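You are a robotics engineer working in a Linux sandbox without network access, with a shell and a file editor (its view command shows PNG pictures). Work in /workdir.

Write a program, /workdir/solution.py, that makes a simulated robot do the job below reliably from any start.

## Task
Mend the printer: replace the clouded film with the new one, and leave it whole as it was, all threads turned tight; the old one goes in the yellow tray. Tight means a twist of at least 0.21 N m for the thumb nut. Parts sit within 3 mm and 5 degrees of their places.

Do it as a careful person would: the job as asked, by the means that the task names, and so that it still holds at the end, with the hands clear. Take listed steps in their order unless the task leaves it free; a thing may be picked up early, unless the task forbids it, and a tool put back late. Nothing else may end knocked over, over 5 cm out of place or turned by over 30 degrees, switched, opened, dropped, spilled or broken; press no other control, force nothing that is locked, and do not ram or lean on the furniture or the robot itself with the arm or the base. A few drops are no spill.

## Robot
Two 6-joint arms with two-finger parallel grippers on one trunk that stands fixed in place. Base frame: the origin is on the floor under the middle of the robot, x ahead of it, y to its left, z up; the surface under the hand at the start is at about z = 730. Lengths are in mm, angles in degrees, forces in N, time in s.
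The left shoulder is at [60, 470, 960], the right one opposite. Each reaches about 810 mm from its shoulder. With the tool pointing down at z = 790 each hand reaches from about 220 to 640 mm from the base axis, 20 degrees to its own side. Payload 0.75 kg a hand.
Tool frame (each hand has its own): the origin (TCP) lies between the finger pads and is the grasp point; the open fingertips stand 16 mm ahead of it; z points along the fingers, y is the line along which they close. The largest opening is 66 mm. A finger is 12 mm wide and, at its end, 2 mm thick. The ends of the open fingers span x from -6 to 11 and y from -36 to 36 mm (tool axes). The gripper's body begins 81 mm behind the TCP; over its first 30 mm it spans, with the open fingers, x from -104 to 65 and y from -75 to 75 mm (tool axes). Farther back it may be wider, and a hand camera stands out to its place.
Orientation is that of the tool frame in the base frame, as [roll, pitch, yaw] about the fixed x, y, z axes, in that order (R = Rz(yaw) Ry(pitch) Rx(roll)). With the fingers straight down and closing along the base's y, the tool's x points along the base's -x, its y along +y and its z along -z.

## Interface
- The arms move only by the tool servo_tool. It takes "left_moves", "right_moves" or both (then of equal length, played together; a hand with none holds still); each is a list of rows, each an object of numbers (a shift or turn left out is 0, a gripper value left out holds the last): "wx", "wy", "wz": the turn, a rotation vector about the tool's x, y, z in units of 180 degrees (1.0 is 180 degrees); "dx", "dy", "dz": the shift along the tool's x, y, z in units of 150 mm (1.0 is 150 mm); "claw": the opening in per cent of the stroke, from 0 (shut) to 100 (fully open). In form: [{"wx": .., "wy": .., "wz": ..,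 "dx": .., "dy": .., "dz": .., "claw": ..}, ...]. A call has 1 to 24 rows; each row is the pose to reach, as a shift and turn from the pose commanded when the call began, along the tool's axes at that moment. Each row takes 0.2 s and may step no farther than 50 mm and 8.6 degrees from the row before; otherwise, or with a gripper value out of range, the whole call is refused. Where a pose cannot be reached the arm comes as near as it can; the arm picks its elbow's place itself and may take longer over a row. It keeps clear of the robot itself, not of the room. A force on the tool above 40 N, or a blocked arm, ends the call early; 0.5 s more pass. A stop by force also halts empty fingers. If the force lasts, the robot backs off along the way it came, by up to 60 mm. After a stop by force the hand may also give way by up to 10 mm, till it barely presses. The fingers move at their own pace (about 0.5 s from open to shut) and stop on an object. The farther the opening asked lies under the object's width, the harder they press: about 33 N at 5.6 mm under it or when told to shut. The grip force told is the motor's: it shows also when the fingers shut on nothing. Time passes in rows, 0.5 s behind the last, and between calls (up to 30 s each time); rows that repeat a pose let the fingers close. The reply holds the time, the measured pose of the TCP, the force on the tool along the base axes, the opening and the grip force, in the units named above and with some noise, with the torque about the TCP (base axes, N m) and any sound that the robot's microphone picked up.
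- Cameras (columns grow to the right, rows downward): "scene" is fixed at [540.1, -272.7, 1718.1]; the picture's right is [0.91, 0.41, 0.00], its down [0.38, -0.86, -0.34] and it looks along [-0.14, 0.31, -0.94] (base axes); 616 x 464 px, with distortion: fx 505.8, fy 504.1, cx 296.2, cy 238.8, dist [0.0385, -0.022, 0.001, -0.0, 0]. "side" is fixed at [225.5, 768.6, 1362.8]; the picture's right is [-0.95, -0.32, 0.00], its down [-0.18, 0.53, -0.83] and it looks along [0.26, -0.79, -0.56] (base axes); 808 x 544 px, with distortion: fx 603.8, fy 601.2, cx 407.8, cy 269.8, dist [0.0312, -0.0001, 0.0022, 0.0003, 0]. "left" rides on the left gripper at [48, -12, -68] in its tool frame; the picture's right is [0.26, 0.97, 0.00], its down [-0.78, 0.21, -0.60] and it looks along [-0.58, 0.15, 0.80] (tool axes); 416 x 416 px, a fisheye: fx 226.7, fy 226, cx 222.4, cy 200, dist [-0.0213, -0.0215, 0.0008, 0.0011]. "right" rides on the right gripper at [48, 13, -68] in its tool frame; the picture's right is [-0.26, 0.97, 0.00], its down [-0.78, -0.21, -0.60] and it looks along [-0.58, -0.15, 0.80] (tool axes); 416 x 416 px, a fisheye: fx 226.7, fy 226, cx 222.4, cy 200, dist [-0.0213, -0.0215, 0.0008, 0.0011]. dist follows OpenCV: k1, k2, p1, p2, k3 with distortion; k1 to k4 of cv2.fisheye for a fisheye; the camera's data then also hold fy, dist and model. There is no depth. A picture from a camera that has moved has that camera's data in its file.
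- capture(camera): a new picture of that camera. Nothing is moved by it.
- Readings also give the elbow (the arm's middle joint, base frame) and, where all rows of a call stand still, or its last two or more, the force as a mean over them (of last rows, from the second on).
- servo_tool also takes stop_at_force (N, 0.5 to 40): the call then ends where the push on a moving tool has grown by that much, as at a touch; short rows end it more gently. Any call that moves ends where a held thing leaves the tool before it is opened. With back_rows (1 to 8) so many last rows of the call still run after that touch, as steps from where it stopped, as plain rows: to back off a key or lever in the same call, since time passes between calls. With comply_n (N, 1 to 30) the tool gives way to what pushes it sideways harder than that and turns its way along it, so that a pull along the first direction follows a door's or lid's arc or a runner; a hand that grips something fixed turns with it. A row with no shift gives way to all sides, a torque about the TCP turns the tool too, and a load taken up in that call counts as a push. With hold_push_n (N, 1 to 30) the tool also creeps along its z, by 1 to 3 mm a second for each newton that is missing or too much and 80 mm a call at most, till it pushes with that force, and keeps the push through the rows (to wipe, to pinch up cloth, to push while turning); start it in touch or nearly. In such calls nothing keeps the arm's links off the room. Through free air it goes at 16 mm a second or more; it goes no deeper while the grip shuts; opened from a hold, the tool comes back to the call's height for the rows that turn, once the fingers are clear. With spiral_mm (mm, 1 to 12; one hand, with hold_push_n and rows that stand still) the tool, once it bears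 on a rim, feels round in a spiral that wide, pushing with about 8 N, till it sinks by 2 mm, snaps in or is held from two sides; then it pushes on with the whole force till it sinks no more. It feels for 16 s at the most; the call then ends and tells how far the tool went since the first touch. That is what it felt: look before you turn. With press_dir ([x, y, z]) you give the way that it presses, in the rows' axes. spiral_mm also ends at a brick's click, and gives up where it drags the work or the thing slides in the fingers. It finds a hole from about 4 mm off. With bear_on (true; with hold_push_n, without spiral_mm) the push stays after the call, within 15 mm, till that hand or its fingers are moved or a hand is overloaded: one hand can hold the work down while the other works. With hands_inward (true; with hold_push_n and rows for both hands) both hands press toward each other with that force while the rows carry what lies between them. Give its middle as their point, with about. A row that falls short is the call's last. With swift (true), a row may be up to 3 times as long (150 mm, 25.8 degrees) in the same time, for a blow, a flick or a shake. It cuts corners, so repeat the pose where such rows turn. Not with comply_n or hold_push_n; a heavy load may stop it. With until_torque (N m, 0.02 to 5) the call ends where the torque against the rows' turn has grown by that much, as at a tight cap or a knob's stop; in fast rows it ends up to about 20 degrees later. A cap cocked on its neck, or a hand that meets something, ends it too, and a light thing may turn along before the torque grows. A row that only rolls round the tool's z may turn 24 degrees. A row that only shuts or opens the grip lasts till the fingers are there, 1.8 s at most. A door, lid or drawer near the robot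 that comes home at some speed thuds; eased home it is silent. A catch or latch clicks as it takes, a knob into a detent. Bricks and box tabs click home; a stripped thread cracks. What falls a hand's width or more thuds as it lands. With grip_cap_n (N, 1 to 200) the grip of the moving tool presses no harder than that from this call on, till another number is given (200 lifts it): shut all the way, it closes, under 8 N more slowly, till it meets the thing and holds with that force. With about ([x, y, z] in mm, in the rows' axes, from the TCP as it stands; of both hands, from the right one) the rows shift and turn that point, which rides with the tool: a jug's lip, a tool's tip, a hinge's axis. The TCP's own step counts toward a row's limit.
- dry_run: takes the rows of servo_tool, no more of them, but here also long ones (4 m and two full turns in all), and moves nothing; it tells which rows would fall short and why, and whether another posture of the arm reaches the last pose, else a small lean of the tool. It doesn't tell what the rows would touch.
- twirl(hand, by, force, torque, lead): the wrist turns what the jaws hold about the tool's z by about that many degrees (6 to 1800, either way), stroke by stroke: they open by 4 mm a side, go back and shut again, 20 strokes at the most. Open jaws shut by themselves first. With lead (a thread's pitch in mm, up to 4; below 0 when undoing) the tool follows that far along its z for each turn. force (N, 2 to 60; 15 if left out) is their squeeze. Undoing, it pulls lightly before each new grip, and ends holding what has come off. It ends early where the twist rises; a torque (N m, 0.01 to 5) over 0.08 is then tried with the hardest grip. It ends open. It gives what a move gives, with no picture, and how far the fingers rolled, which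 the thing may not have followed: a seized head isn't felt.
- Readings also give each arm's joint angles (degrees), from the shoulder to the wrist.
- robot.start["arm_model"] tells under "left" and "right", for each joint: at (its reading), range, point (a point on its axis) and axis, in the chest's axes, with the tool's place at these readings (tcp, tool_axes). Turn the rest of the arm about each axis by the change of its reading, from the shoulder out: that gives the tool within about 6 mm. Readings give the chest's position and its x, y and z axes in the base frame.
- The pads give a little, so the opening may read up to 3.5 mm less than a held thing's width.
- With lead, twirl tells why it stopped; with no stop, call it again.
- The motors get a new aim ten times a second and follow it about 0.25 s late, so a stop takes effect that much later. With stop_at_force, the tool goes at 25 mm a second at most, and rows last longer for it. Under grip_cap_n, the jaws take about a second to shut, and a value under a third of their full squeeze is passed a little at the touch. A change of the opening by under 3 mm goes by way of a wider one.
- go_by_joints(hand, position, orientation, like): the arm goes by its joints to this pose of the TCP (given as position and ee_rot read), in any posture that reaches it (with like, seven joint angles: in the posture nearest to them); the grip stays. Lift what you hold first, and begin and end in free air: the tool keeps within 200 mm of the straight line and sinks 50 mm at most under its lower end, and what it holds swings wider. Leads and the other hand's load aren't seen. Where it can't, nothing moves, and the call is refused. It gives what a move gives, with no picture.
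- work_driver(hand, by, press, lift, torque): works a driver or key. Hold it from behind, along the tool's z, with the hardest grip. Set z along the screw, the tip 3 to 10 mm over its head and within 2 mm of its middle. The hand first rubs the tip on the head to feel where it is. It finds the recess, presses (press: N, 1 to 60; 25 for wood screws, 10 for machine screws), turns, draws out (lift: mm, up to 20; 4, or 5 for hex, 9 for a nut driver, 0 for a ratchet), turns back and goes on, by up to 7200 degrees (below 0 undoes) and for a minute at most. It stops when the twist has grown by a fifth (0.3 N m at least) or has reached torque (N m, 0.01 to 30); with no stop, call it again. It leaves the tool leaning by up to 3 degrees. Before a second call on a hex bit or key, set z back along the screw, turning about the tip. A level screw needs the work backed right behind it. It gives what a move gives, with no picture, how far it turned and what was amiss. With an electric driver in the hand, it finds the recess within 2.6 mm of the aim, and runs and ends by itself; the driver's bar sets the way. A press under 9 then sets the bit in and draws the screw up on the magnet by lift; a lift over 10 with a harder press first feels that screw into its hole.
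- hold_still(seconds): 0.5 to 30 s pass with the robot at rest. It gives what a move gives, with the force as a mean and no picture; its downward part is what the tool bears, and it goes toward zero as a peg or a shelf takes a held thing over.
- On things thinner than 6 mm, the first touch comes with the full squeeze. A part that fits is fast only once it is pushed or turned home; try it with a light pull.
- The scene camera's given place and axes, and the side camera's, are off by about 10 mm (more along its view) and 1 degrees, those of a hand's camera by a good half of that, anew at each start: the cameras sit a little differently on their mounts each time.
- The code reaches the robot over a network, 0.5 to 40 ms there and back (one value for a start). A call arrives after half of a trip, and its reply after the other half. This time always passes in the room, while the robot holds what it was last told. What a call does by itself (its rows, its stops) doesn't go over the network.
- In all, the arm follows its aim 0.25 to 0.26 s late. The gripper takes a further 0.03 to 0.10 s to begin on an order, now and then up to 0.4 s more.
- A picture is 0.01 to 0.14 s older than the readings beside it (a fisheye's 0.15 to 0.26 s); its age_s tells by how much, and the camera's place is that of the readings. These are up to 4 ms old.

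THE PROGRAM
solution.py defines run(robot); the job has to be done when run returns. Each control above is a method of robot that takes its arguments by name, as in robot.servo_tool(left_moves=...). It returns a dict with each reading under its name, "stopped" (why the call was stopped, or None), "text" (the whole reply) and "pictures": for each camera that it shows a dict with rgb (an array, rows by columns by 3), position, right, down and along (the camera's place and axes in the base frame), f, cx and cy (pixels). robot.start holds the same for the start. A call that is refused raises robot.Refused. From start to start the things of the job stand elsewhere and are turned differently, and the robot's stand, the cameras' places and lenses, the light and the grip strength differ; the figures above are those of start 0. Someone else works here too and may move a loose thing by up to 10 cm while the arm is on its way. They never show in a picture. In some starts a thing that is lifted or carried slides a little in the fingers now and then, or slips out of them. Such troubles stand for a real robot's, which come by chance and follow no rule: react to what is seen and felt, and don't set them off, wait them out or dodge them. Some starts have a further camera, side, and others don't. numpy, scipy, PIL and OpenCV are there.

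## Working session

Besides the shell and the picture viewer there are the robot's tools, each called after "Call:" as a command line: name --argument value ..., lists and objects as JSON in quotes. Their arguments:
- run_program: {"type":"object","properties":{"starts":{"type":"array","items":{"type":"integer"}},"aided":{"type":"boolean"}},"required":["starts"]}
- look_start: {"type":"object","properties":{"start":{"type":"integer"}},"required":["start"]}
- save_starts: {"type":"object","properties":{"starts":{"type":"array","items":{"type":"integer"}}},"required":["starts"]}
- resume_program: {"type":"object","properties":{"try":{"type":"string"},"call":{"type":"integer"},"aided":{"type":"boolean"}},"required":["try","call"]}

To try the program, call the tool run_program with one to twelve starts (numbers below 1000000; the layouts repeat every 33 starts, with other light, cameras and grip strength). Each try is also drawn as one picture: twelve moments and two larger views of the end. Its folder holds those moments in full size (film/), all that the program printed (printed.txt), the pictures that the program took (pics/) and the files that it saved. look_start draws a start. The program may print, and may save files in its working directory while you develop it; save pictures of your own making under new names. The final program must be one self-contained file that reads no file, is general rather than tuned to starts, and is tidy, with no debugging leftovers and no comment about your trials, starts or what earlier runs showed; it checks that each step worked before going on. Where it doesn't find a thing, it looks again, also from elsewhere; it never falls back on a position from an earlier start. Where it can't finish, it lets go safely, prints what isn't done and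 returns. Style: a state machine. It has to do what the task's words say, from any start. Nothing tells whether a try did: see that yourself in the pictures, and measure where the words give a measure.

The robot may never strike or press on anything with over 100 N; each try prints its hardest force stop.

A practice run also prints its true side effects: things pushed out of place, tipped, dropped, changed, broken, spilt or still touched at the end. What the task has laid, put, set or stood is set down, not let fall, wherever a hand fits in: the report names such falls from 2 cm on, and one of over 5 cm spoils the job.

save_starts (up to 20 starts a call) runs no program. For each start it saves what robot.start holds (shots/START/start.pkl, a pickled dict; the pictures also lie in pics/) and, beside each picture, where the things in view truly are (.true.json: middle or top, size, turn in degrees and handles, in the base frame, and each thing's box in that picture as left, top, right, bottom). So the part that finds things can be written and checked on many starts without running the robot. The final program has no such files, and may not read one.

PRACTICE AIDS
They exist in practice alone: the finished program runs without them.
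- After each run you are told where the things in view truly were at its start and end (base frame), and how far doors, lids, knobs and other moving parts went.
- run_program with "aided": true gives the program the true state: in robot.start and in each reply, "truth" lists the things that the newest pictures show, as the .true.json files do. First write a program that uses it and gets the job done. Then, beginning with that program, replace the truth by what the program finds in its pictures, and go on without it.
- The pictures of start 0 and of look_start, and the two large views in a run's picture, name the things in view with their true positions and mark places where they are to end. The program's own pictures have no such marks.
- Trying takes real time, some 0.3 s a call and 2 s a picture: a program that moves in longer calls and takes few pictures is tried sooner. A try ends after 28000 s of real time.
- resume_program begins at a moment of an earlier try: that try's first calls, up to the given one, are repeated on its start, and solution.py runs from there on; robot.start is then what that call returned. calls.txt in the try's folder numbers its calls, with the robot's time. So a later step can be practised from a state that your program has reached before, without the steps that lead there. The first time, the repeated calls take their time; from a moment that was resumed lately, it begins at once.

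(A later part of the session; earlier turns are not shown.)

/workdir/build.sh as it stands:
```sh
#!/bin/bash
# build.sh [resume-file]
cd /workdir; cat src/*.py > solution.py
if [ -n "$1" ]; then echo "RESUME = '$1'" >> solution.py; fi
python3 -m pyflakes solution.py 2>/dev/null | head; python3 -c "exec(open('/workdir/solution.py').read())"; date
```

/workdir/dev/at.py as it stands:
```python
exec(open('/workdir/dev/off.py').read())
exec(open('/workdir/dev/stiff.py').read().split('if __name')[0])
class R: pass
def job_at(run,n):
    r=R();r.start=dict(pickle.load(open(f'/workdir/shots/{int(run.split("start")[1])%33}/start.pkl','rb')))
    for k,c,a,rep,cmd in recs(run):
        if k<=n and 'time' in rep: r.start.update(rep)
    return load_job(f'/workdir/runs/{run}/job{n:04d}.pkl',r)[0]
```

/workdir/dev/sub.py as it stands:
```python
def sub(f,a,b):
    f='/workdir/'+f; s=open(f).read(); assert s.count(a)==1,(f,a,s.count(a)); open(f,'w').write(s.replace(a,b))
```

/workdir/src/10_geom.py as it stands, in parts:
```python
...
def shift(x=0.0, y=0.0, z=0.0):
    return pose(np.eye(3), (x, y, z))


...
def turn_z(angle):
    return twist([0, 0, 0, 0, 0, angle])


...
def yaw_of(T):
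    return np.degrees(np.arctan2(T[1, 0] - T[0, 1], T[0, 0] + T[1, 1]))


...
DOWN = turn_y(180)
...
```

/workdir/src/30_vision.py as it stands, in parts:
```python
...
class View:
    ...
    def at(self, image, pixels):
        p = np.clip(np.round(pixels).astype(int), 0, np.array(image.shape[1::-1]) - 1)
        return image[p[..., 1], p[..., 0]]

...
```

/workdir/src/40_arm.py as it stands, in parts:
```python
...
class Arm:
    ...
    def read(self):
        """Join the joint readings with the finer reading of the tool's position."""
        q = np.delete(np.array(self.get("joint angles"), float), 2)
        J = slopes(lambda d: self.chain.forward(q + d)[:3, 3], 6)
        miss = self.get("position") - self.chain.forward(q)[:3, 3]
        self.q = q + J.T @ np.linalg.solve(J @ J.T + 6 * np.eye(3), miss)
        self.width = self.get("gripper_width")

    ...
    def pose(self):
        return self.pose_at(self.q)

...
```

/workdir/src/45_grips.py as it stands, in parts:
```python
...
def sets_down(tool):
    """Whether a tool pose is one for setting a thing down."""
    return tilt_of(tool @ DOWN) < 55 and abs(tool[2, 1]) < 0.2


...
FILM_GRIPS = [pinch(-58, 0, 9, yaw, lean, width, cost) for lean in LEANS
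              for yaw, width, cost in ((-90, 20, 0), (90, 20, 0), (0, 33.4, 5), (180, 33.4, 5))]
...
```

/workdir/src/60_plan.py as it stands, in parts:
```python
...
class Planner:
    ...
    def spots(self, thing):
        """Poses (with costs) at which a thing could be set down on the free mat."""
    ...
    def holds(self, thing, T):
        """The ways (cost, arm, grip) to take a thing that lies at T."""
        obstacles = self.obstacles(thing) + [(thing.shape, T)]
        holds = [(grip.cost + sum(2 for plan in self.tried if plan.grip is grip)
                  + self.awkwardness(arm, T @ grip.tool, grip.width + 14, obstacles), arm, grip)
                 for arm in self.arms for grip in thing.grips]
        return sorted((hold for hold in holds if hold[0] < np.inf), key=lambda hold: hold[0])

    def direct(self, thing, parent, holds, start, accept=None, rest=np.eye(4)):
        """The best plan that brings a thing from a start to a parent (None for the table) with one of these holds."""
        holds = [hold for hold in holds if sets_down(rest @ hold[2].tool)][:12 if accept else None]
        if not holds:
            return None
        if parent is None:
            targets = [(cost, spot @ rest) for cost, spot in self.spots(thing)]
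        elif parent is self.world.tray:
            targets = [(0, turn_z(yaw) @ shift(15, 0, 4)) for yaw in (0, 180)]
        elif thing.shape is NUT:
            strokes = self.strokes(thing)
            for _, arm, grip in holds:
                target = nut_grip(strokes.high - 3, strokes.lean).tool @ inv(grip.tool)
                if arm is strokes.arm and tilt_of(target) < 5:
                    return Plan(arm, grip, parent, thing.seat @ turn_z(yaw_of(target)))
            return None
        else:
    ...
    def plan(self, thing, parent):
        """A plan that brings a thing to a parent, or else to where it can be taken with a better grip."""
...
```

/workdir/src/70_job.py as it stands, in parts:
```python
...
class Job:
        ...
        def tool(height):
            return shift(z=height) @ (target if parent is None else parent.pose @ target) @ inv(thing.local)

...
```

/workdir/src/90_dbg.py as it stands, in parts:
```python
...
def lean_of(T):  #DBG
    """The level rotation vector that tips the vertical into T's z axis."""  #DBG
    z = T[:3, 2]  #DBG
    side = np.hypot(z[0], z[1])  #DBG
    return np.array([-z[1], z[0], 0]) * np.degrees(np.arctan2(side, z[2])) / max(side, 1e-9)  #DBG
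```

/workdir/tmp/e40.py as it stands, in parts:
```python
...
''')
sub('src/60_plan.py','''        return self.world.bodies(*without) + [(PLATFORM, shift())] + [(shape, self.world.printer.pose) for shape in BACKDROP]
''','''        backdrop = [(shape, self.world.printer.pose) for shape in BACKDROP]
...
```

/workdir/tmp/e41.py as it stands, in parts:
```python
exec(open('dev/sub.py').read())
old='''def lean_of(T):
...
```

```bash
cd /workdir && cat src/70_job.py
```

```text
# ---------------------------------------------------------------------------
# The job
# ---------------------------------------------------------------------------

THREAD, PITCH, PILOT = 6 * 360, 1.0, 3.0
# The torque reading that counts as tight, grip by grip; it keeps a margin over 0.21 N m for the wrist's friction.
TIGHT_READINGS = (0.46, 0.46, 0.46, 0.43, 0.4, 0.37, 0.34)
LEAN_FRICTION = 0.003
NUT_OPENING = 41
MOST_STROKES, MOST_TROUBLES, MOST_STATES = 30, 8, 200


class Job:
    """A state machine: each state is a method that returns the next state, and any trouble leads to recover."""

    def __init__(self, robot):
        self.link = Link(robot)
        self.world = World(self.link)
        self.planner = Planner(self.world)
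        self.resting, self.calibrated = set(), set()
        self.arm = self.thing = self.goal = self.plan = None
        self.troubles = Counter()

    def run(self):
        state = self.decide
        state = LOG.pop('first', state)  #DBG
        for _ in range(MOST_STATES):
            checkpoint(self, state)  #DBG
            if state.__name__ in globals().get('STOP_AT', ()) and (self.troubles or globals().get('ANYWAY')): return  #DBG
            try:
                state = state()
            except (Trouble, np.linalg.LinAlgError) as trouble:
                trace('TROUBLE', trouble)  #DBG
                print(f"{state.__name__}: {trouble}")
                self.troubles[self.thing] += 1
                if sum(self.troubles.values()) > globals().get('STOP_AFTER', 99): return checkpoint(self, self.recover)  #DBG
                state = self.recover if self.troubles[self.thing] <= MOST_TROUBLES else self.give_up
            if state is None:
                return
        self.give_up()

    # Moves that several states share

    @staticmethod
    def rest_pose(arm, yaw=0):
        return shift(400, arm.side * 500, 1080) @ turn_z(arm.side * yaw) @ turn_y(-55) @ DOWN

    def rest(self, *arms):
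        for arm in arms:
            if arm not in self.resting:
                arm.drive(self.planner.route(arm, self.rest_pose(arm), arm.width))
                arm.fix_command()
                self.resting.add(arm)

    def travel(self, arm, T, opening=None):
        self.rest(*[other for other in self.link.arms if other is not arm])
        self.resting.discard(arm)
        self.arm = arm
        arm.drive(self.planner.route(arm, T, opening or arm.width), rest=2, width=opening)
        arm.fix_command()

    def close_on(self, arm, width):
        arm.set_opening(0)
        trace('  grip', arm.width, arm.get('grip_force'))  #DBG
        if not arm.grips(width):
            raise Trouble(f"the fingers shut to {arm.width} mm, not on the {self.thing.name}")

    def let_go(self, arm):
        arm.relax()
        arm.set_opening(min(arm.width + 12, FULL_OPEN))

    def look_at_load(self, arm, at_printer=False):
        if not self.world.measure_held(self.world.look(arm, at_printer), self.thing):
            raise Trouble(f"the {self.thing.name} does not show in the hand")

    # Choosing what comes next

    def open_steps(self):
        """What is left to do, in order: (thing, where it goes), with None for the table."""
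        world = self.world
        stack = [world.new_film, world.frame, *world.nuts[::-1]]
        steps = [(part, world.printer) for part in stack if not part.seated]
        steps += [(part, world.printer) for part in stack if part.seated and not part.fast]
        if not world.in_tray(world.old_film):
            steps.insert(0, (world.old_film, world.tray))
        elif world.old_film.fallen:
            steps.append((world.old_film, world.tray))
        lowest = min([part.seat[2, 3] for part in stack if not part.mounted] + [FRAME_TOP])
        in_the_way = world.strays()[:1] + [part for part in stack[::-1] if part.mounted and part.seat[2, 3] > lowest]
        return [(part, world.tray if part is world.old_film else None) for part in in_the_way] + steps

    def decide(self):
        world = self.world
        if any(arm.mount is None for arm in self.link.arms):
            return self.calibrate_cameras
        if world.printer is None or world.printer.lost:
            return self.find_printer
        if len(self.calibrated) < 2:
            return self.calibrate_arm
        world.survey()
        steps = self.open_steps()
        if not steps:
            return self.inspect
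        (self.thing, self.goal), self.plan = steps[0], None
        for thing in world.strays()[:1] or world.things:
            if thing.lost:
                self.thing = thing
                return self.find
        if self.thing.shape is not NUT or not self.thing.mounted:
            return self.pick
        if self.goal is None:
            return self.unscrew
        return self.tighten if self.thing.seated else self.screw_on

    # Getting to know the scene

    def calibrate_cameras(self):
        """Find each hand camera's place on its hand from the outline of the fingers."""
        for arm in self.link.arms:
            best = 0.5
            for yaw in (0, -25, 25):
                arm.drive(arm.through([arm.q, arm.joints_for(self.rest_pose(arm, yaw))], 55, 16))
                arm.fix_command()
                shots = []
                for width in (FULL_OPEN, 48):
                    arm.set_opening(width, rest=1)
                    shots.append((self.link.capture(arm.name, False), arm.width))
                mount, quality = fit_mount(shots, inv(arm.pose) @ shots[-1][0].pose)
                trace('  mount', arm.name, quality, mount[:3, 3])  #DBG
                if quality >= best:
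                    arm.mount, best = mount, quality
                if best > 0.85:
                    break
            self.resting.add(arm)
            if arm.mount is None:
                raise Trouble(f"the {arm.name} camera does not show its fingers")
        return self.decide

    def find_printer(self):
        """Look from above, and failing that from each hand in turn."""
        self.rest(*self.link.arms)
        self.calibrated.clear()
        if self.world.find_printer(self.link.capture("scene")):
            return self.decide
        for arm in self.link.arms:
            home = arm.q
            high = shift(300, arm.side * 130, 1060) @ turn_z(arm.side * -30) @ DOWN
            arm.drive(arm.through([home, arm.joints_for(high)], 55, 16), rest=2, width=FULL_OPEN)
            view = self.link.capture(arm.name)
            arm.drive(arm.through([arm.q, home], 55, 16))
            if self.world.find_printer(view):
                return self.decide
        raise Trouble("the printer is not in sight")

    def calibrate_arm(self):
        """Learn the offsets of one arm's joints from three views of the printer."""
        arm = next(arm for arm in self.link.arms[::-1] if arm not in self.calibrated)
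        for index, place in enumerate(((150, 190, 0, 30), (110, 110, -20, 10), (110, 120, 30, -30))):
            self.travel(arm, self.planner.lookout(arm, self.world.printer.pose[:3, 3], *place), FULL_OPEN)
            self.world.look(arm, True, index == 0)
        self.rest(arm)
        self.calibrated.add(arm)
        return self.decide

    def find(self):
        """Look for a lost thing from above, then from the hands: where it was seen last, and all over the mat."""
        world, thing = self.world, self.thing
        self.rest(*self.link.arms)
        guesses = [thing.pose] if world.search(world.overview(), thing) else []
        thing.lost = True
        points = [] if thing.local is None else [thing.pose[:3, 3]] * 2
        points += list(apply(world.printer.pose, [(0, 0, 0), (-140, 0, -DECK), (-30, -240, -DECK), (-30, 240, -DECK)]))
        for index, point in enumerate(points):
            arm = self.link.arm_near(point)
            self.travel(arm, self.planner.lookout(arm, point, 30, 170, 0, 60 * (index % 2)), FULL_OPEN)
            if world.search(world.look(arm), thing, guesses, tumbled=True):
                return self.decide
        raise Trouble(f"the {thing.name} is not in sight")

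    # Moving one part

    def pick(self):
        """Come down on the part, looking twice whether it is still there, and lift it."""
        world, thing = self.world, self.thing
        self.plan = arm, grip, _, _ = self.planner.plan(thing, self.goal)
        mounted, planned = thing.mounted, thing.pose
        self.travel(arm, backed_off(planned @ grip.tool, HOVER), grip.width + 14)
        for height in (18, 0):
            view = world.look(arm, mounted)
            if not (mounted or world.locate(view, thing)):
                raise Trouble(f"the {thing.name} is not where it was")
            change = untwist(inv(planned) @ thing.pose)
            if norm(change[:3]) > 15 or norm(change[3:]) > (16 if thing.shape is NUT else 8):
                raise Trouble(f"the {thing.name} has moved")
            arm.move(backed_off(thing.pose @ grip.tool, height), pace=10, rest=1)
        arm.settle(thing.pose @ grip.tool, side=0.8)
        if norm((arm.pose - thing.pose @ grip.tool)[:3, 3]) > 8:
            raise Trouble(f"the fingers do not get round the {thing.name}")
        self.close_on(arm, grip.width)
        may_catch = mounted or thing in world.strays()
        thing.put(thing.pose, arm)
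        under_platform = PLATFORM_EDGE + 12 - apply(thing.pose, thing.shape.points)[:, 0].min()
        if under_platform > 0:
            arm.move(shift(under_platform, 0, 7) @ arm.pose, pace=10, free=False)
        if not may_catch:
            arm.rise(35, free=False, rest=1)
        elif not arm.slide(STUD_TOP + 12, step=6, most_lag=11):
            raise Trouble(f"the {thing.name} does not come free")
        self.look_at_load(arm)
        if world.on_studs(thing):
            raise Trouble(f"the {thing.name} still hangs on a stud")
        return self.mount if self.plan.parent is world.printer else self.set_down

    def set_down(self):
        """Lower the part onto the table or into the tray until it bears, let go, and see where it lies."""
        world, thing = self.world, self.thing
        arm, _, parent, target = self.plan

        def tool(height):
            return shift(z=height) @ (target if parent is None else parent.pose @ target) @ inv(thing.local)

        self.travel(arm, tool(45 if parent else 35))
        view = world.look(arm)
        seen = world.measure_held(view, thing)
        if parent:
            planned = parent.pose
            if not world.locate(view, parent) or norm(untwist(inv(planned) @ parent.pose)) > 25:
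                raise Trouble("the tray has moved")
            arm.settle(tool(40), side=2, height=6)
        if seen:
            arm.move(tool(14), pace=10, free=False)
        if arm.slide(tool(-20)[2, 3] - arm.pose[2, 3], step=5):
            raise Trouble(f"nothing bears the {thing.name}")
        if seen and arm.pose[2, 3] > tool(9)[2, 3]:
            raise Trouble(f"something lies under the {thing.name}")
        self.let_go(arm)
        thing.put(thing.pose)
        thing.fallen = tilt_of(target) > 45
        arm.rise(HOVER, rest=1)
        if not world.locate(world.look(arm), thing):
            raise Trouble(f"the {thing.name} is not where it was set down")
        if parent and not world.in_tray(thing):
            raise Trouble(f"the {thing.name} is not all in the tray")
        return self.decide

    def over_studs(self, height):
        """The tool's pose that holds the part level, with its holes at a height over the studs' tips."""
        return self.world.printer.pose @ levelled(self.plan.target, STUD_TOP + height) @ inv(self.thing.local)

    def hole_offsets(self):
        """Look where each of the held part's holes is, from the tip of its stud."""
        self.look_at_load(self.arm)
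        tips = apply(levelled(self.plan.target, STUD_TOP), self.thing.holes)
        offsets = apply(inv(self.world.printer.pose) @ self.thing.pose, self.thing.holes) - tips
        trace('  offsets', offsets.ravel(), 'lean', lean_of(self.thing.pose)[:2])  #DBG
        return offsets

    def mount(self):
        """Bring the part's holes close over the studs by sight."""
        arm, thing = self.plan.arm, self.thing
        self.travel(arm, self.over_studs(24))
        self.look_at_load(arm, True)
        for height in (7, 4, 4):
            arm.settle(self.over_studs(height), side=0.5, height=2, point=thing.local[:3, 3])
            offsets = self.hole_offsets()
            if norm(offsets[:, :2]).max() < 0.8 and offsets[:, 2].max() < 7:
                break
        return self.lower_on_studs

    def lower_on_studs(self):
        """Lower the part by feel. Where it catches, stir it; where that fails, back off and aim again."""
        world, arm, thing = self.world, self.arm, self.thing
        is_nut = thing.shape is NUT
        bottom = -PILOT if is_nut else thing.seat[2, 3] - STUD_TOP
        for attempt in range(7):
            arm.slide(self.over_studs(bottom - 3)[2, 3] - arm.pose[2, 3], step=5)
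            depth = self.hole_offsets()[:, 2].max()
            if depth < bottom + (1.5 if is_nut else 3):
                break
            trace('  caught', attempt)  #DBG
            if attempt % 2:
                arm.move(self.over_studs(depth + 5), free=False)
                arm.settle(self.over_studs(depth + 3), height=2, point=thing.local[:3, 3])
            elif is_nut and (attempt > 2 or tilt_of(arm.pose @ DOWN) > 15):
                arm.feel_for_hole()
            else:
                arm.stir(self.over_studs(depth), *((5, 0) if is_nut else (4, 1)))
        else:
            raise Trouble(f"the {thing.name} does not go down on the studs")
        if is_nut:
            thing.put(thing.pose, world.printer)
            thing.undone, thing.fast = THREAD, False
            return self.screw_on
        self.let_go(arm)
        thing.put(world.printer.pose @ thing.seat)
        arm.rise(HOVER, rest=1)
        if not (world.locate(world.look(arm), thing) and thing.mounted):
            raise Trouble(f"the {thing.name} is not down in its place")
        return self.decide

    # Turning a nut

    def nut_tool(self, strokes, yaw, firm=False):
        """The tool's pose around the nut on its stud."""
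        return self.world.printer.pose @ shift(*self.thing.local[:3, 3]) @ nut_grip(yaw, strokes.lean, firm).tool

    def tool_yaw(self, strokes):
        yaw = yaw_of(inv(self.world.printer.pose) @ strokes.arm.pose @ DOWN)
        middle = (strokes.low + strokes.high) / 2
        return middle + wrap(yaw - middle)

    def look_at_nut(self, arm):
        """See how the nut is turned, and check the count of its turns against its height."""
        nut = self.thing
        nut.local = shift(*nut.seat[:2, 3], nut.local[2, 3]) @ turn_z(yaw_of(nut.local))
        if not self.world.measure(self.world.look(arm, True), nut, (2, 2, 2, 0.5, 0.5, 20), (shift(), turn_z(15))):
            nut.lost = True
            raise Trouble(f"the {nut.name} does not show on its stud")
        gap = nut.local[2, 3] - FRAME_TOP
        nut.undone = np.clip(nut.undone, 360 * (gap - 2) / PITCH, 360 * (gap + 2) / PITCH)

    def swing(self, strokes, angle, pace, rise=0.0, press=0.0, firm=False):
        """Rows of joint angles that turn the hand about the stud."""
        arm, yaw = strokes.arm, self.tool_yaw(strokes)
        shares = eased(abs(angle) / pace) if strokes.lean else np.linspace(0, 1, int(abs(angle) / pace) + 2)[1:]
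        path = [arm.joints_for(shift(z=rise * f - press) @ self.nut_tool(strokes, yaw + angle * f, firm))
                for f in shares]
        return arm.q + np.array(path) - arm.joints_for(self.nut_tool(strokes, yaw, firm))

    def grip_flats(self, strokes, near, firm=False):
        """Bring the open fingers to a pair of the nut's flats close to a yaw, and shut on them."""
        def flats(yaw):
            return yaw + (yaw_of(self.thing.local) - yaw) % 30 - 15

        arm = strokes.arm
        yaw = flats(np.clip(near, strokes.low + 15, strokes.high - 15))
        if norm((arm.pose - self.nut_tool(strokes, self.tool_yaw(strokes)))[:3, 3]) < 8:
            path = self.swing(strokes, yaw - self.tool_yaw(strokes), 14 if strokes.lean else 23)
            arm.drive(path, rest=2, width=NUT_OPENING)
        else:
            self.travel(arm, shift(z=25) @ self.nut_tool(strokes, yaw), NUT_OPENING)
            self.look_at_nut(arm)
            arm.move(self.nut_tool(strokes, yaw), pace=10, rest=1)
        self.look_at_nut(arm)
        arm.settle(self.nut_tool(strokes, np.clip(flats(yaw), strokes.low, strokes.high), firm), side=1.0, roll=5)
        self.close_on(arm, NUT_WIDTH)

    def turn_nut(self, strokes, angle, press=0.0, firm=False, rest=0):
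        nut, rise = self.thing, PITCH * angle / 360
        nut.local, nut.undone, nut.fast = nut.local @ shift(z=rise) @ turn_z(angle), nut.undone + angle, False
        path = self.swing(strokes, angle, 10 if strokes.lean or firm else 23, rise, press, firm)
        strokes.arm.drive(path, rest, free=False)
        trace('   turned %.0f to %.0f' % (angle, nut.undone), 'z %.1f' % nut.local[2, 3], strokes.arm.get('contact_force'), strokes.arm.get('torque'), strokes.arm.width, (inv(self.nut_tool(strokes, self.tool_yaw(strokes), firm)) @ strokes.arm.pose)[:3, 3], round(self.tool_yaw(strokes), 1))  #DBG

    def leave_nut(self, arm):
        self.let_go(arm)
        arm.rise(25, rest=1)
        self.look_at_nut(arm)

    def unscrew(self):
        """Turn the nut up stroke by stroke, and lift it off once it is past the thread's end."""
        nut, strokes = self.thing, self.planner.strokes(self.thing)
        arm = strokes.arm
        for _ in range(MOST_STROKES):
            self.grip_flats(strokes, strokes.low)
            self.turn_nut(strokes, np.clip(THREAD + 120 - nut.undone, 30, strokes.high - self.tool_yaw(strokes)))
            if nut.undone > THREAD + 60:
                break
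        else:
            raise Trouble(f"the {nut.name} does not come up its thread")
        nut.put(nut.pose, arm)
        if not arm.slide(12, step=4, most_lag=8):
            nut.undone = THREAD - 200
            raise Trouble(f"the {nut.name} does not come off")
        arm.rise(10, rest=1)
        self.look_at_load(arm)
        self.plan = self.planner.plan(nut, None)
        return self.set_down

    def screw_on(self):
        """Run the nut down its thread to its seat. Tightening waits until both nuts are there."""
        nut, strokes = self.thing, self.planner.strokes(self.thing)
        nut.undone = min(nut.undone, THREAD)
        for stroke in range(MOST_STROKES):
            if all(each.seated for each in self.world.nuts):
                return self.tighten
            if nut.seated:
                self.leave_nut(strokes.arm)
                return self.decide
            if stroke or not strokes.arm.grips(NUT_WIDTH):
                self.grip_flats(strokes, strokes.high)
            angle = min(self.tool_yaw(strokes) - strokes.low, nut.undone - 10)
            if nut.undone > THREAD - 300:
                self.start_thread(strokes, -angle)
            else:
                self.turn_nut(strokes, -angle)
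        raise Trouble(f"the {nut.name} does not go down its thread")

    def start_thread(self, strokes, angle):
        """Press the nut down while turning it, and see that it is still on its stud before the fingers open.

        A hand that leans because the nut has slid in it stops short of the tower.
        """
        nut, arm = self.thing, strokes.arm
        in_hand, obstacles = inv(arm.pose) @ nut.pose, self.planner.obstacles(nut)
        rooms = [self.planner.room(arm.pose_at(q), arm.width, obstacles) for q in self.swing(strokes, angle, 6)]
        trace('  least room %.1f' % min(rooms), 'tilt %.1f' % tilt_of(inv(self.nut_tool(strokes, self.tool_yaw(strokes))) @ arm.pose))  #DBG
        if min(rooms) < 4:
            angle *= 0.85 * np.argmax(np.less(rooms, 4)) / len(rooms)
        self.turn_nut(strokes, angle, press=4.0, rest=2)
        nut.put(arm.pose @ in_hand, arm)
        self.look_at_load(arm)
        trace('  started', (inv(self.world.printer.pose @ nut.seat) @ nut.pose)[:3, 3])  #DBG
        if not self.world.on_studs(nut):
            raise Trouble(f"the {nut.name} has come off its stud")
        nut.put(nut.pose, self.world.printer)

    def tighten(self):
        """Turn on in small steps until the torque is high; grip anew when the fingers begin to slip."""
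        nut, strokes = self.thing, self.planner.strokes(self.thing)
        arm = strokes.arm
        for tight in TIGHT_READINGS:
            self.grip_flats(strokes, (strokes.low + strokes.high) / 2 + 55, firm=True)
            torques, width, end = [0.0], arm.width, max(self.tool_yaw(strokes) - 80, strokes.low + 6)
            while self.tool_yaw(strokes) > end and abs(arm.width - width) < 0.6:
                self.turn_nut(strokes, -6, firm=True)
                torques.append(arm.get("torque")[2] - LEAN_FRICTION * strokes.lean)
                if np.mean(torques[-2:]) > tight:
                    trace('  tight at', nut.undone, tight, np.array(torques))  #DBG
                    nut.undone, nut.fast = 0.0, True
                    self.leave_nut(arm)
                    return self.decide
            trace('  not tight at', nut.undone, tight, np.array(torques))  #DBG
        raise Trouble(f"the {nut.name} does not get tight")

    # Ending, and going on after trouble

    def inspect(self):
        """Look the printer over and take the hands away."""
        world = self.world
        arm = self.link.arm_near(world.printer.pose[:3, 3])
        parts = [world.frame, *world.nuts]
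        for yaw in (45, -20):
            self.travel(arm, self.planner.lookout(arm, world.printer.pose[:3, 3], 40, 140, 0, yaw), FULL_OPEN)
            view = world.look(arm, True)
            parts = [part for part in parts if not (world.locate(view, part) and part.mounted)]
            if not parts:
                break
        else:
            raise Trouble(f"the {parts[0].name} does not show in its place")
        self.rest(*self.link.arms)
        world.survey()
        if self.open_steps():
            raise Trouble("a part has left its place")
        print("The new film is in, both thumb nuts are tight, and the clouded film lies in the tray.")

    def recover(self):
        """Stop pressing. Carry on with a part that is still held clear of the studs; else let go and back off."""
        arm, world = self.arm, self.world
        if arm is None or arm in self.resting:
            return self.decide
        self.planner.tried += [self.plan] if self.plan else []
        arm.relax()
        load = world.held_by(arm)
        if load and arm.width > 3 and arm.get("grip_force") > 8:
            world.measure_held(world.look(arm), load)
            if not world.on_studs(load) and arm.slide(20, step=7, most_lag=11):
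                arm.fix_command()
                seen = world.measure_held(world.look(arm), load)
                world.survey()
                onward = seen and self.troubles[load] % 3 and not world.tray.lost
                self.plan = self.planner.plan(load, self.goal if onward else None)
                return self.mount if self.plan.parent is world.printer else self.set_down
            arm.slide(-STUD_TOP, step=5)
        self.let_go(arm)
        if load:
            load.put(load.pose)
            load.lost = load.fallen = True
        arm.rise(30, free=False)
        arm.fix_command()
        return self.decide

    def give_up(self):
        """Lower what is held until it bears, let go, take the hands away and tell what is not done."""
        arm, world = self.arm, self.world
        steps = self.open_steps() if world.printer else []
        if arm and arm not in self.resting:
            with suppress(Trouble):
                if world.held_by(arm) and arm.width > 3:
                    arm.slide(world.table - arm.pose[2, 3], step=8)
            with suppress(Trouble):
                self.let_go(arm)
                arm.rise(30, free=False)
                self.rest(arm)
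        print("The printer is not mended.")
        for thing in dict.fromkeys(thing for thing, _ in steps):
            what = {OLD_FILM: "laid in the tray", NUT: "screwed on tight"}.get(thing.shape, "fitted")
            print(f"Not done: the {thing.name} is not {what}.")


def run(robot):
    if dev_run(robot): return  #DBG
    Job(robot).run()
```

```bash
cd /workdir && cat src/45_grips.py src/20_shapes.py; ls runs | tail -30; cat runs/044*/printed.txt | tail -20
```

```text
# ---------------------------------------------------------------------------
# Grips
# ---------------------------------------------------------------------------

PAD = np.array([3.0, 0.0, 13.5])
NUT_WIDTH = 27.0
# tool is the tool's pose in the thing's frame.
Grip = namedtuple("Grip", "tool width cost")


def pinch(x, y, height, yaw, lean, width, cost=0.0, pad=PAD[0]):
    """A grip across a width at (x, y) of a thing, with the fingertips down to a height, leaning about the pads."""
    tip = 2.5 * abs(np.cos(np.radians(lean))) + 4.5 * abs(np.sin(np.radians(lean)))
    tool = shift(x, y, height + tip) @ turn_z(yaw) @ turn_y(-lean) @ DOWN @ shift(-pad, 0, -PAD[2])
    return Grip(tool, width, cost + (lean / 15) ** 2)


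def backed_off(tool, distance):
    """A tool pose raised in the plane of the pads; close to the platform, it is also drawn away from that."""
    way = np.array([float(tool[0, 3] < PLATFORM_EDGE + 40), 0, 1])
    way -= (way @ tool[:3, 1]) * tool[:3, 1]
    return shift(*way * distance / norm(way)) @ tool


def sets_down(tool):
    """Whether a tool pose is one for setting a thing down."""
    return tilt_of(tool @ DOWN) < 55 and abs(tool[2, 1]) < 0.2


def nut_grip(yaw, lean, firm=False):
    """On the wrist's axis, a nut is turned by one joint alone; in the middle of the pads, it is held more firmly."""
    return pinch(0, 0, 7.5, yaw, lean, NUT_WIDTH, pad=2.5 if lean or firm else 0.0)


LEANS = (0, 10, -10, 20, -20, 30, -30, 40, -40, 50)
# The steep leans are for a nut that lies on its side or upside down.
NUT_GRIPS = ([nut_grip(yaw, lean) for yaw in FLATS for lean in LEANS]
             + [pinch(0, 0, 6.5, yaw, lean, NUT_WIDTH) for yaw in FLATS for lean in (45, -45, 90, -90, 135, -135)])
# The frame is taken off its middle, toward the camera, which then sees one of its ends.
FRAME_GRIPS = [pinch(x, y, height, yaw, lean, 8, cost) for x in (-42.8, 42.8) for y, yaw in ((30, -90), (-30, 90))
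               for height, cost in ((5, 0), (14, 1.5)) for lean in LEANS]
FRAME_GRIPS += [pinch(x, y, 5, yaw, lean, 9.5, cost=20) for x in (-27, 27) for y in (-69.2, 69.2)
                for yaw in (0, 180) for lean in LEANS]
FILM_GRIPS = [pinch(-58, 0, 9, yaw, lean, width, cost) for lean in LEANS
              for yaw, width, cost in ((-90, 20, 0), (90, 20, 0), (0, 33.4, 5), (180, 33.4, 5))]


# A film's low rim gives a poor hold; it serves where the tab is out of reach.
FILM_GRIPS += [pinch(43, 0, 3, yaw, lean, 10, cost=40) for yaw in (-90, 90) for lean in LEANS]

# ---------------------------------------------------------------------------
# Shapes of the things. The printer's frame has its origin on the deck midway
# between the studs, x toward the tower and y along the studs; each part has
# its origin in the middle of its underside and the same axes when mounted.
# ---------------------------------------------------------------------------

OTHER, RED, BLUE, BLACK, CREAM, STEEL, WHITE, GREEN, YELLOW, HOLE, UNSURE = range(11)


class Shape:
    """A body made of upright prisms: (outline, bottom, top, material)."""

    def __init__(self, *prisms):
        self.prisms = prisms
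        normals, offsets, first, edges = [], [], [], []
        for outline, bottom, top, _ in prisms:
            along = np.roll(outline, -1, 0) - outline
            outward = np.c_[along[:, 1], -along[:, 0]] / norm(along)[:, None]
            first.append(len(normals))
            normals += [(a, b, 0) for a, b in outward] + [(0, 0, 1), (0, 0, -1)]
            offsets += list((outward * outline).sum(1)) + [top, -bottom]
            low, high = (np.c_[outline, np.full(len(outline), z)] for z in (bottom, top))
            edges += [np.stack(ends, 1) for ends in
                      ((low, np.roll(low, -1, 0)), (high, np.roll(high, -1, 0)), (low, high))]
        self.normals, self.offsets, self.first = np.array(normals, float), np.array(offsets, float), first
        self.edges = np.concatenate(edges)
        self.materials = np.array([p[3] for p in prisms])
        self.hulls = [np.concatenate([np.c_[p[0], np.full(len(p[0]), z)] for z in p[1:3]]) for p in prisms]
        self.points = dotted(self.edges, 12)
        self.low, self.high = self.points.min(0), self.points.max(0)
        self.middle = (self.low + self.high) / 2

    def hulls_of(self, material):
        return [hull for hull, m in zip(self.hulls, self.materials) if m == material]

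    def tipped(self, tilt, bearing):
        """Its pose when tipped toward a bearing, with its middle over the same spot and its lowest point at z = 0."""
        T = turn_z(bearing) @ turn_y(tilt) @ turn_z(-bearing)
        return shift(*(self.middle - apply(T, self.middle))[:2], -apply(T, self.points)[:, 2].min()) @ T

    def cast(self, T, rays):
        """Distance and material that camera rays meet, with the body at T in the camera's frame."""
        rate = rays @ T[:3, :3] @ self.normals.T
        rate[np.abs(rate) < 1e-9] = 1e-9
        t = (self.offsets - self.normals @ inv(T)[:3, 3]) / rate
        enter = np.maximum.reduceat(np.where(rate < 0, t, -np.inf), self.first, 1)
        leave = np.minimum.reduceat(np.where(rate > 0, t, np.inf), self.first, 1)
        enter[(enter > leave) | (enter < 0)] = np.inf
        return enter.min(1), np.where(np.isfinite(enter.min(1)), self.materials[enter.argmin(1)], OTHER)

    def distance(self, T, points, most=30.0):
        """A lower bound of the points' distance from the body at T (negative inside), up to most."""
        points = apply(inv(T), points)
        points = points[((points > self.low - most) & (points < self.high + most)).all(1)]
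        if not len(points):
            return most
        return np.maximum.reduceat(points @ self.normals.T - self.offsets, self.first, 1).min()


def dotted(edges, gap):
    """Points along edges, at most gap apart."""
    points = np.concatenate([np.linspace(a, b, int(norm(b - a) / gap) + 2) for a, b in edges])
    return np.unique(points.round(1), axis=0)


def box(x0, x1, y0, y1, bottom, top, material):
    return np.array([(x0, y0), (x1, y0), (x1, y1), (x0, y1)], float), bottom, top, material


def disc(x, y, radius, bottom, top, material, sides=12):
    a = np.arange(sides) * 2 * np.pi / sides
    return np.c_[x + radius * np.cos(a), y + radius * np.sin(a)], bottom, top, material


def ring(x_out, y_out, x_in, y_in, *rest):
    return [box(-x_out, -x_in, -y_out, y_out, *rest), box(x_in, x_out, -y_out, y_out, *rest),
            box(-x_in, x_in, y_in, y_out, *rest), box(-x_in, x_in, -y_out, -y_in, *rest)]


TABLE, DECK, STUD_Y, STUD_TOP, FILM_TOP, FRAME_TOP = 730.0, 60.0, 86.0, 42.0, 6.0, 32.0
TAB = Shape(box(-68, -48, -16.7, 16.7, 0, 20, BLUE))
CARRIER = [*ring(48, 98, 38, 64, 1.8, 6, BLUE), *ring(48, 98, 44, 72, 0, 1.8, BLUE), *TAB.prisms]
NEW_FILM = Shape(*CARRIER)
OLD_FILM = Shape(*CARRIER, box(-38, 38, -64, 64, 0, 1.8, CREAM))
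FRAME = Shape(*ring(46.8, 73.9, 38.7, 64.4, 0, 26, BLACK),
              box(-13.9, 13.9, 73.9, 98, 0, 26, BLACK), box(-13.9, 13.9, -98, -73.9, 0, 26, BLACK),
              *[disc(0, y, 4, 25, 26.02, HOLE) for y in (-STUD_Y, STUD_Y)])
NUT = Shape(disc(0, 0, 14, 5, 20, RED), disc(0, 0, 9, 0, 5, YELLOW), disc(0, 0, 3.1, -0.02, 20.02, BLACK))
FLATS = range(15, 360, 30)
NUT_ON_ITS_SIDE = [NUT.tipped(90, flat) for flat in FLATS]
TRAY = Shape(*ring(78.5, 118.5, 74, 114, 0, 24, YELLOW), box(-74, 74, -114, 114, 0, 4, YELLOW))
PRINTER = Shape(box(-70.5, 114.3, -104, 104, -3, 0, STEEL), box(-72, 116.7, -106, 106, -58, -3, WHITE),
                box(92.5, 111.2, -21.6, 21.6, 0, 155, BLACK),
                box(76, 94, -18, 18, 118, 148, UNSURE), box(86, 94, -6, 6, 0, 155, UNSURE),
                *[disc(0, y, 3.2, 0, STUD_TOP, UNSURE, 6) for y in (-STUD_Y, STUD_Y)])
SCREEN = Shape(box(-35, 35, -61.5, 61.5, -1, 0.2, BLACK))
# Space to keep out of: the robot's platform (base frame), and the leaflet and all else behind the printer.
PLATFORM_EDGE = 178.0
PLATFORM = Shape(box(-200, PLATFORM_EDGE, -800, 800, 770, 836, UNSURE))
BACKDROP = [Shape(box(150, 600, -70, 800, -60, 210, UNSURE)), Shape(box(300, 600, -800, -70, -60, 210, UNSURE))]
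ROOM_AT_TAB = Shape(box(-90, -48, -20, 20, 0, 20, UNSURE))

# One finger in the tool's frame, with y counted from its pad: cross-sections
# (z, x from, x to, y from, y to) and three straight edges of its outline.
FINGER = np.array([(16, -0.5, 8.5, 0, 2.5), (-25, -15.5, 16, 4, 22.5), (-36, -19, 20, 5, 23),
                   (-40.5, -21, 24, 5.5, 40.5), (-54.5, -25, 22.5, 7, 33), (-80, -20, 14, 8.5, 33)])
FINGER_EDGES = np.array([[(2.47, -0.15, 16.69), (-3.02, 0.16, 14.11)],
                         [(-4.18, 0.76, 8.14), (-24.36, 6.48, -48.52)],
                         [(9.40, 4.24, 11.46), (15.72, 17.61, -19.11)]])


# The rest of the hand: the fingers' rail, the camera, the housing opposite to it and the wrist.
HAND_BLOCKS = [block((-30, 35), (-75, 75), (-125, -79)), block((30, 68), (-28, 28), (-100, -58)),
               block((-102, -30), (-21, 21), (-135, -96)), block((-112, -100), (-21, 21), (-135, -108)),
               block((-32, 32), (-36, 36), (-230, -125))]


def finger_hulls(width):
    corners = np.array([[(x, y + width / 2, s[0]) for x in s[1:3] for y in s[3:]] for s in FINGER])
    return [corners[i:i + 2].reshape(-1, 3) * (1, side, 1) for side in (-1, 1) for i in range(len(FINGER) - 1)]


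@lru_cache
def hand_points(width):
    """Points on the edges of the hand, for keeping it clear of things."""
    pairs = [(i, i | bit) for i in range(8) for bit in (1, 2, 4) if not i & bit]
    return dotted([(h[i], h[j]) for h in finger_hulls(width) + HAND_BLOCKS for i, j in pairs], 12)


034_start205
035_start602
036_start611
037_start208
038_start208
039_start213
039_start214
039_start215
039_start216
039_start217
039_start218
039_start219
039_start220
040_start700
040_start701
040_start702
040_start703
040_start704
040_start705
040_start706
040_start707
040_start708
040_start709
040_start710
040_start711
041_start701
041_start702
042_start702
043_start702
044_start216
pick: there is no way to move the clouded film
pick: there is no way to move the clouded film
pick: there is no way to move the clouded film
pick: there is no way to move the clouded film
pick: there is no way to move the clouded film
pick: there is no way to move the clouded film
pick: there is no way to move the clouded film
pick: there is no way to move the clouded film
pick: there is no way to move the clouded film
The printer is not mended.
Not done: the clouded film is not laid in the tray.
Not done: the new film is not fitted.
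Not done: the frame is not fitted.
Not done: the right thumb nut is not screwed on tight.
Not done: the left thumb nut is not screwed on tight.
```

```bash
cd /workdir && export OMP_NUM_THREADS=1 OPENBLAS_NUM_THREADS=1 && cat > dev/rim.py <<'E'
exec(open('/workdir/dev/at.py').read())
j=job_at('039_start216',227);p=j.planner;w=j.world;th=j.thing;T=th.pose
print(th.name,T[:3,3],lean_of(T),yaw_of(T),w.table,len(th.grips),len(FILM_GRIPS), th.grips is FILM_GRIPS, j.goal and j.goal.name, w.tray.pose[:3,3], yaw_of(w.tray.pose))
for t in w.things: print(t.name,t.pose[:3,3].round(),round(yaw_of(t.pose)),t.lost)
th.grips=FILM_GRIPS
H=p.holds(th,T)
for c,a,g in H: print(round(c,1),a.name,round(yaw_of(g.tool@DOWN)),round(np.degrees(np.arcsin(-g.tool[2,0]))),sets_down(g.tool))
print(p.direct(th,w.tray,H,T))
print(p.direct(th,None,H,T))
E
python3 dev/rim.py; ls runs/044_start216 runs/039_start216 | head -50; tail -30 runs/044_start216/log.txt
```

```text
clouded film [228.51 122.36 743.67] [ 5.9  -3.76  0.  ] -6.270428138895563 728.7581356906832 60 60 True tray [347.26 326.49 728.77] 90.50491711697299
left thumb nut [248. 178. 729.] 29 False
right thumb nut [259. -42. 730.] 120 False
frame [ 286. -224.  729.] 91 False
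clouded film [229. 122. 744.] -6 False
new film [ 397. -130.  729.] -128 False
tray [347. 326. 729.] 91 False
43.8 left -90 -10 True
44.2 left 90 0 True
44.5 left -90 0 True
44.6 left 90 10 True
45.7 left -90 10 True
46.3 left 90 -10 True
46.4 right 90 10 True
47.2 right -90 -10 True
48.0 left -90 -20 True
48.4 right -90 -20 True
49.5 left 90 -20 True
None
Plan(arm=<__main__.Arm object at 0x7fc684236350>, grip=Grip(tool=array([[-0.  , -1.  ,  0.  , 43.  ],
       [-0.98,  0.  ,  0.17,  0.61],
       [-0.17,  0.  , -0.98, 20.06],
       [ 0.  ,  0.  ,  0.  ,  1.  ]]), width=10, cost=40.44444444444444), parent=None, target=array([[  -1.  ,    0.01,    0.  ,  564.  ],
       [  -0.01,   -1.  ,    0.  , -180.  ],
       [   0.  ,    0.  ,    1.  ,  728.76],
       [   0.  ,    0.  ,    0.  ,    1.  ]]))
runs/039_start216:
calls.txt
film
film.png
job0000.pkl
job0012.pkl
job0013.pkl
job0020.pkl
job0027.pkl
job0028.pkl
job0069.pkl
job0080.pkl
job0081.pkl
job0127.pkl
job0138.pkl
job0139.pkl
job0156.pkl
job0159.pkl
job0163.pkl
job0164.pkl
job0168.pkl
job0169.pkl
job0185.pkl
job0196.pkl
job0197.pkl
job0214.pkl
job0217.pkl
job0221.pkl
job0222.pkl
job0226.pkl
job0227.pkl
job0231.pkl
job0232.pkl
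job0236.pkl
job0237.pkl
job0241.pkl
job0242.pkl
job0246.pkl
job0247.pkl
job0251.pkl
job0252.pkl
job0256.pkl
job0257.pkl
job0261.pkl
job0262.pkl
log.txt
moves.pkl
pics
printed.txt
raw.pkl
[261 418s] STATE decide clouded film cpu 29
[262 418s]   search scene right thumb nut q 1.00 19 [258.53 -42.75 729.76] 120 tilt 1 err [-2.5 -0.9 -0.2] 2 tilt 0
[262 418s]   search scene frame q 0.79 114 [ 286.6  -226.05  728.75] 90 tilt 0 err [-0.4 -1.  -1.2] 0 tilt 0
[262 418s]   search scene clouded film q 0.95 126 [227.87 121.82 743.68] -6 tilt 7 err [-4.7 -1.1  0.1] 1 tilt 7
[262 418s]   tab 0.34 0.14
[262 418s]   search scene new film q 0.98 110 [ 397.28 -130.13  728.75] -128 tilt 0 err [-1.6  0.8 -1.2] 0 tilt 0
[262 418s]   search scene tray q 0.98 54 [350.74 326.44 728.78] 91 tilt 0 err [-4.3  1.4 -1.2] -89 tilt 0
[262 418s] STATE pick clouded film cpu 33
[262 418s] TROUBLE there is no way to move the clouded film
[262 418s] STATE recover clouded film cpu 33
[266 427s] STATE decide clouded film cpu 33
[267 427s]   search scene right thumb nut q 1.00 19 [258.52 -42.74 729.76] 120 tilt 1 err [-2.5 -0.8 -0.2] 2 tilt 0
[267 427s]   search scene frame q 0.80 116 [ 286.64 -225.96  728.75] 90 tilt 0 err [-0.4 -1.  -1.2] 0 tilt 0
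[267 427s]   search scene clouded film q 0.95 128 [227.89 121.83 743.68] -6 tilt 7 err [-4.7 -1.1  0.1] 1 tilt 7
[267 427s]   tab 0.34 0.16
[267 427s]   search scene new film q 0.98 110 [ 397.27 -130.15  728.76] -128 tilt 0 err [-1.6  0.7 -1.2] 0 tilt 0
[267 427s]   search scene tray q 0.98 51 [350.72 326.38 728.78] 91 tilt 0 
[267 427s] STATE pick clouded film cpu 38
[267 427s] TROUBLE there is no way to move the clouded film
[267 427s] STATE recover clouded film cpu 38
[271 436s] STATE decide clouded film cpu 38
[272 436s]   search scene right thumb nut q 1.00 19 [258.53 -42.73 729.76] 120 tilt 1 err [-2.5 -0.8 -0.2] 2 tilt 0
[272 436s]   search scene frame q 0.81 117 [ 286.45 -226.01  728.75] 90 tilt 0 err [-0.6 -1.  -1.2] 0 tilt 0
[272 436s]   search scene clouded film q 0.95 133 [227.92 121.83 743.68] -6 tilt 7 err [-4.7 -1.1  0.1] 1 tilt 7
[272 436s]   tab 0.33 0.17
[272 436s]   search scene new film q 0.98 110 [ 397.27 -130.15  728.75] -128 tilt 0 err [-1.6  0.7 -1.3] 0 tilt 0
[272 436s] STATE pick clouded film cpu 42
[272 436s] TROUBLE there is no way to move the clouded film
[272 436s] STATE give_up clouded film cpu 43
[275 443s]   route left 789 0 10 [30. 30.]
```

```bash
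cd /workdir && export OMP_NUM_THREADS=1 OPENBLAS_NUM_THREADS=1 && cat >> dev/rim.py <<'E'
import time;t=time.time()
try: print(p.plan(th,w.tray))
except Exception as e: print('EXC',e)
print(time.time()-t)
for c,s in p.spots(th)[:40]: print(round(c,1),s[:2,3],round(yaw_of(s)))
print(len(p.spots(th)))
E
python3 dev/rim.py | tail -55; head -30 runs/044_start216/log.txt; ls runs/044_start216/pics | head
```

```text
47.2 right -90 -10 True
48.0 left -90 -20 True
48.4 right -90 -20 True
49.5 left 90 -20 True
None
Plan(arm=<__main__.Arm object at 0x7f0dae99e350>, grip=Grip(tool=array([[-0.  , -1.  ,  0.  , 43.  ],
       [-0.98,  0.  ,  0.17,  0.61],
       [-0.17,  0.  , -0.98, 20.06],
       [ 0.  ,  0.  ,  0.  ,  1.  ]]), width=10, cost=40.44444444444444), parent=None, target=array([[  -1.  ,    0.01,    0.  ,  564.  ],
       [  -0.01,   -1.  ,    0.  , -180.  ],
       [   0.  ,    0.  ,    1.  ,  728.76],
       [   0.  ,    0.  ,    0.  ,    1.  ]]))
EXC there is no way to move the clouded film
0.4080197811126709
12.3 [ 573. -120.] -180
12.4 [ 591. -120.] 0
12.7 [ 573. -135.] -180
12.7 [ 573. -150.] -180
12.7 [ 573. -165.] -180
12.9 [ 582. -120.] -180
13.0 [ 600. -135.] 0
13.0 [ 582. -120.] 0
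13.1 [ 582. -135.] -180
13.2 [ 600. -150.] 0
13.2 [ 591. -135.] 0
13.3 [ 591. -150.] 0
13.3 [ 564. -105.] -180
13.3 [ 564. -120.] -180
13.3 [ 582. -150.] -180
13.3 [ 564. -105.] 0
13.3 [ 564. -120.] -150
13.4 [ 573. -105.] 0
13.4 [ 573. -105.] -180
13.4 [ 591. -165.] 0
13.5 [ 582. -105.] 0
13.5 [ 582. -105.] -180
13.5 [ 582. -165.] -180
13.6 [ 600. -120.] 0
13.6 [ 591. -105.] 0
13.6 [ 564. -135.] -180
13.7 [ 564. -150.] -180
13.7 [ 564. -165.] -180
13.7 [ 600. -165.] 0
14.0 [ 573. -120.] 0
14.0 [ 591. -105.] -180
14.1 [ 573. -135.] -150
14.1 [ 600. -105.] 0
14.1 [ 591. -120.] -180
14.2 [ 609. -135.] 0
14.2 [ 582. -135.] 0
14.2 [ 582. -150.] 0
14.2 [ 564. -180.] -180
14.3 [ 591. -135.] -180
14.3 [ 573. -180.] -180
51
[227 0s] STATE recover clouded film cpu 1
[231 368s] STATE decide clouded film cpu 1
[232 368s]   search scene right thumb nut q 1.00 19 [258.55 -42.75 729.76] 120 tilt 1 err [-2.5 -0.9 -0.2] 2 tilt 0
[232 368s]   search scene frame q 0.79 114 [ 286.58 -226.    728.75] 90 tilt 0 err [-0.4 -1.  -1.2] 0 tilt 0
[232 368s]   search scene clouded film q 0.96 90 [228.   121.76 743.68] -6 tilt 7 err [-4.6 -1.1  0.1] 1 tilt 7
[232 368s]   tab 0.35 0.00
[232 368s]   search scene new film q 0.98 110 [ 397.33 -130.19  728.75] -128 tilt 0 err [-1.5  0.7 -1.2] 0 tilt 0
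[232 368s]   search scene tray q 0.98 54 [350.75 326.92 728.78] 90 tilt 0 err [-4.2  1.9 -1.2] -90 tilt 0
[232 368s] STATE pick clouded film cpu 5
[232 368s] TROUBLE there is no way to move the clouded film
[232 368s] STATE recover clouded film cpu 5
[236 377s] STATE decide clouded film cpu 5
[237 377s]   search scene right thumb nut q 1.00 19 [258.55 -42.75 729.76] 120 tilt 1 err [-2.5 -0.9 -0.2] 2 tilt 0
[237 377s]   search scene frame q 0.79 115 [ 286.59 -226.08  728.75] 90 tilt 0 err [-0.4 -1.1 -1.2] 0 tilt 0
[237 377s]   search scene clouded film q 0.95 96 [227.91 121.83 743.68] -6 tilt 7 err [-4.7 -1.1  0.1] 1 tilt 7
[237 377s]   tab 0.33 0.00
[237 377s]   search scene new film q 0.98 110 [ 397.31 -130.19  728.76] -128 tilt 0 err [-1.5  0.7 -1.2] 0 tilt 0
[237 377s]   search scene tray q 0.98 53 [350.71 326.86 728.78] 90 tilt 0 err [-4.3  1.9 -1.2] -90 tilt 0
[237 377s] STATE pick clouded film cpu 9
[237 377s] TROUBLE there is no way to move the clouded film
[237 377s] STATE recover clouded film cpu 10
[241 385s] STATE decide clouded film cpu 10
[242 385s]   search scene right thumb nut q 1.00 19 [258.54 -42.75 729.76] 120 tilt 1 err [-2.5 -0.9 -0.2] 2 tilt 0
[242 385s]   search scene frame q 0.79 115 [ 286.5  -226.3   728.54] 90 tilt 1 err [-0.5 -1.1 -1.5] 0 tilt 0
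[242 385s]   search scene clouded film q 0.93 96 [227.86 121.83 743.68] -6 tilt 7 err [-4.7 -1.1  0.1] 1 tilt 7
[242 385s]   tab 0.34 0.00
[242 385s]   search scene new film q 0.98 110 [ 397.3  -130.17  728.76] -128 tilt 0 err [-1.6  0.7 -1.2] 0 tilt 0
[242 385s]   search scene tray q 0.98 52 [350.66 326.87 728.78] 90 tilt 0 err [-4.3  1.9 -1.2] -90 tilt 0
[242 385s] STATE pick clouded film cpu 14
[242 385s] TROUBLE there is no way to move the clouded film
263_scene.json
263_scene.png
268_scene.json
268_scene.png
273_scene.json
273_scene.png
278_scene.json
278_scene.png
283_scene.json
283_scene.png
```

```bash
cd /workdir && export OMP_NUM_THREADS=1 OPENBLAS_NUM_THREADS=1 && python3 - <<'E'
exec(open('dev/sub.py').read())
sub('src/60_plan.py','''[(0, turn_z(yaw) @ shift(15, 0, 4)) for yaw in (0, 180)]''','''[(15 - x, turn_z(yaw) @ shift(x, 0, 4)) for x in (15, 5) for yaw in (0, 180)]''')
sub('src/45_grips.py','''

# A film's low rim''','''# A film's low rim''')
E
python3 dev/rim.py | sed -n 19,45p; ./build.sh 039_start216/job0227.pkl; tail -8 src/45_grips.py
```

```text
Plan(arm=<__main__.Arm object at 0x7f488b2b5e80>, grip=Grip(tool=array([[-0.  ,  1.  , -0.  , 43.  ],
       [ 0.98,  0.  ,  0.17, -5.3 ],
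       [ 0.17,  0.  , -0.98, 19.02],
       [ 0.  ,  0.  ,  0.  ,  1.  ]]), width=10, cost=40.44444444444444), parent=<__main__.Thing object at 0x7f488b2857f0>, target=array([[1., 0., 0., 5.],
       [0., 1., 0., 0.],
       [0., 0., 1., 4.],
       [0., 0., 0., 1.]]))
Plan(arm=<__main__.Arm object at 0x7f488b536350>, grip=Grip(tool=array([[-0.  , -1.  ,  0.  , 43.  ],
       [-0.98,  0.  ,  0.17,  0.61],
       [-0.17,  0.  , -0.98, 20.06],
       [ 0.  ,  0.  ,  0.  ,  1.  ]]), width=10, cost=40.44444444444444), parent=None, target=array([[  -1.  ,    0.01,    0.  ,  564.  ],
       [  -0.01,   -1.  ,    0.  , -180.  ],
       [   0.  ,    0.  ,    1.  ,  728.76],
       [   0.  ,    0.  ,    0.  ,    1.  ]]))
[0 0s]   plan clouded film left yaw -90 lean -10 Thing [5. 0. 4.] 0 tilts 7 0 tool 17
Plan(arm=<__main__.Arm object at 0x7f488b2b5e80>, grip=Grip(tool=array([[-0.  ,  1.  , -0.  , 43.  ],
       [ 0.98,  0.  ,  0.17, -5.3 ],
       [ 0.17,  0.  , -0.98, 19.02],
       [ 0.  ,  0.  ,  0.  ,  1.  ]]), width=10, cost=40.44444444444444), parent=<__main__.Thing object at 0x7f488b2857f0>, target=array([[1., 0., 0., 5.],
       [0., 1., 0., 0.],
       [0., 0., 1., 4.],
       [0., 0., 0., 1.]]))
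0.04102826118469238
12.3 [ 573. -120.] -180
12.4 [ 591. -120.] 0
12.7 [ 573. -135.] -180
12.7 [ 573. -150.] -180
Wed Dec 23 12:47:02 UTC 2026
               for height, cost in ((5, 0), (14, 1.5)) for lean in LEANS]
FRAME_GRIPS += [pinch(x, y, 5, yaw, lean, 9.5, cost=20) for x in (-27, 27) for y in (-69.2, 69.2)
                for yaw in (0, 180) for lean in LEANS]
FILM_GRIPS = [pinch(-58, 0, 9, yaw, lean, width, cost) for lean in LEANS
              for yaw, width, cost in ((-90, 20, 0), (90, 20, 0), (0, 33.4, 5), (180, 33.4, 5))]
# A film's low rim gives a poor hold; it serves where the tab is out of reach.
FILM_GRIPS += [pinch(43, 0, 3, yaw, lean, 10, cost=40) for yaw in (-90, 90) for lean in LEANS]
```

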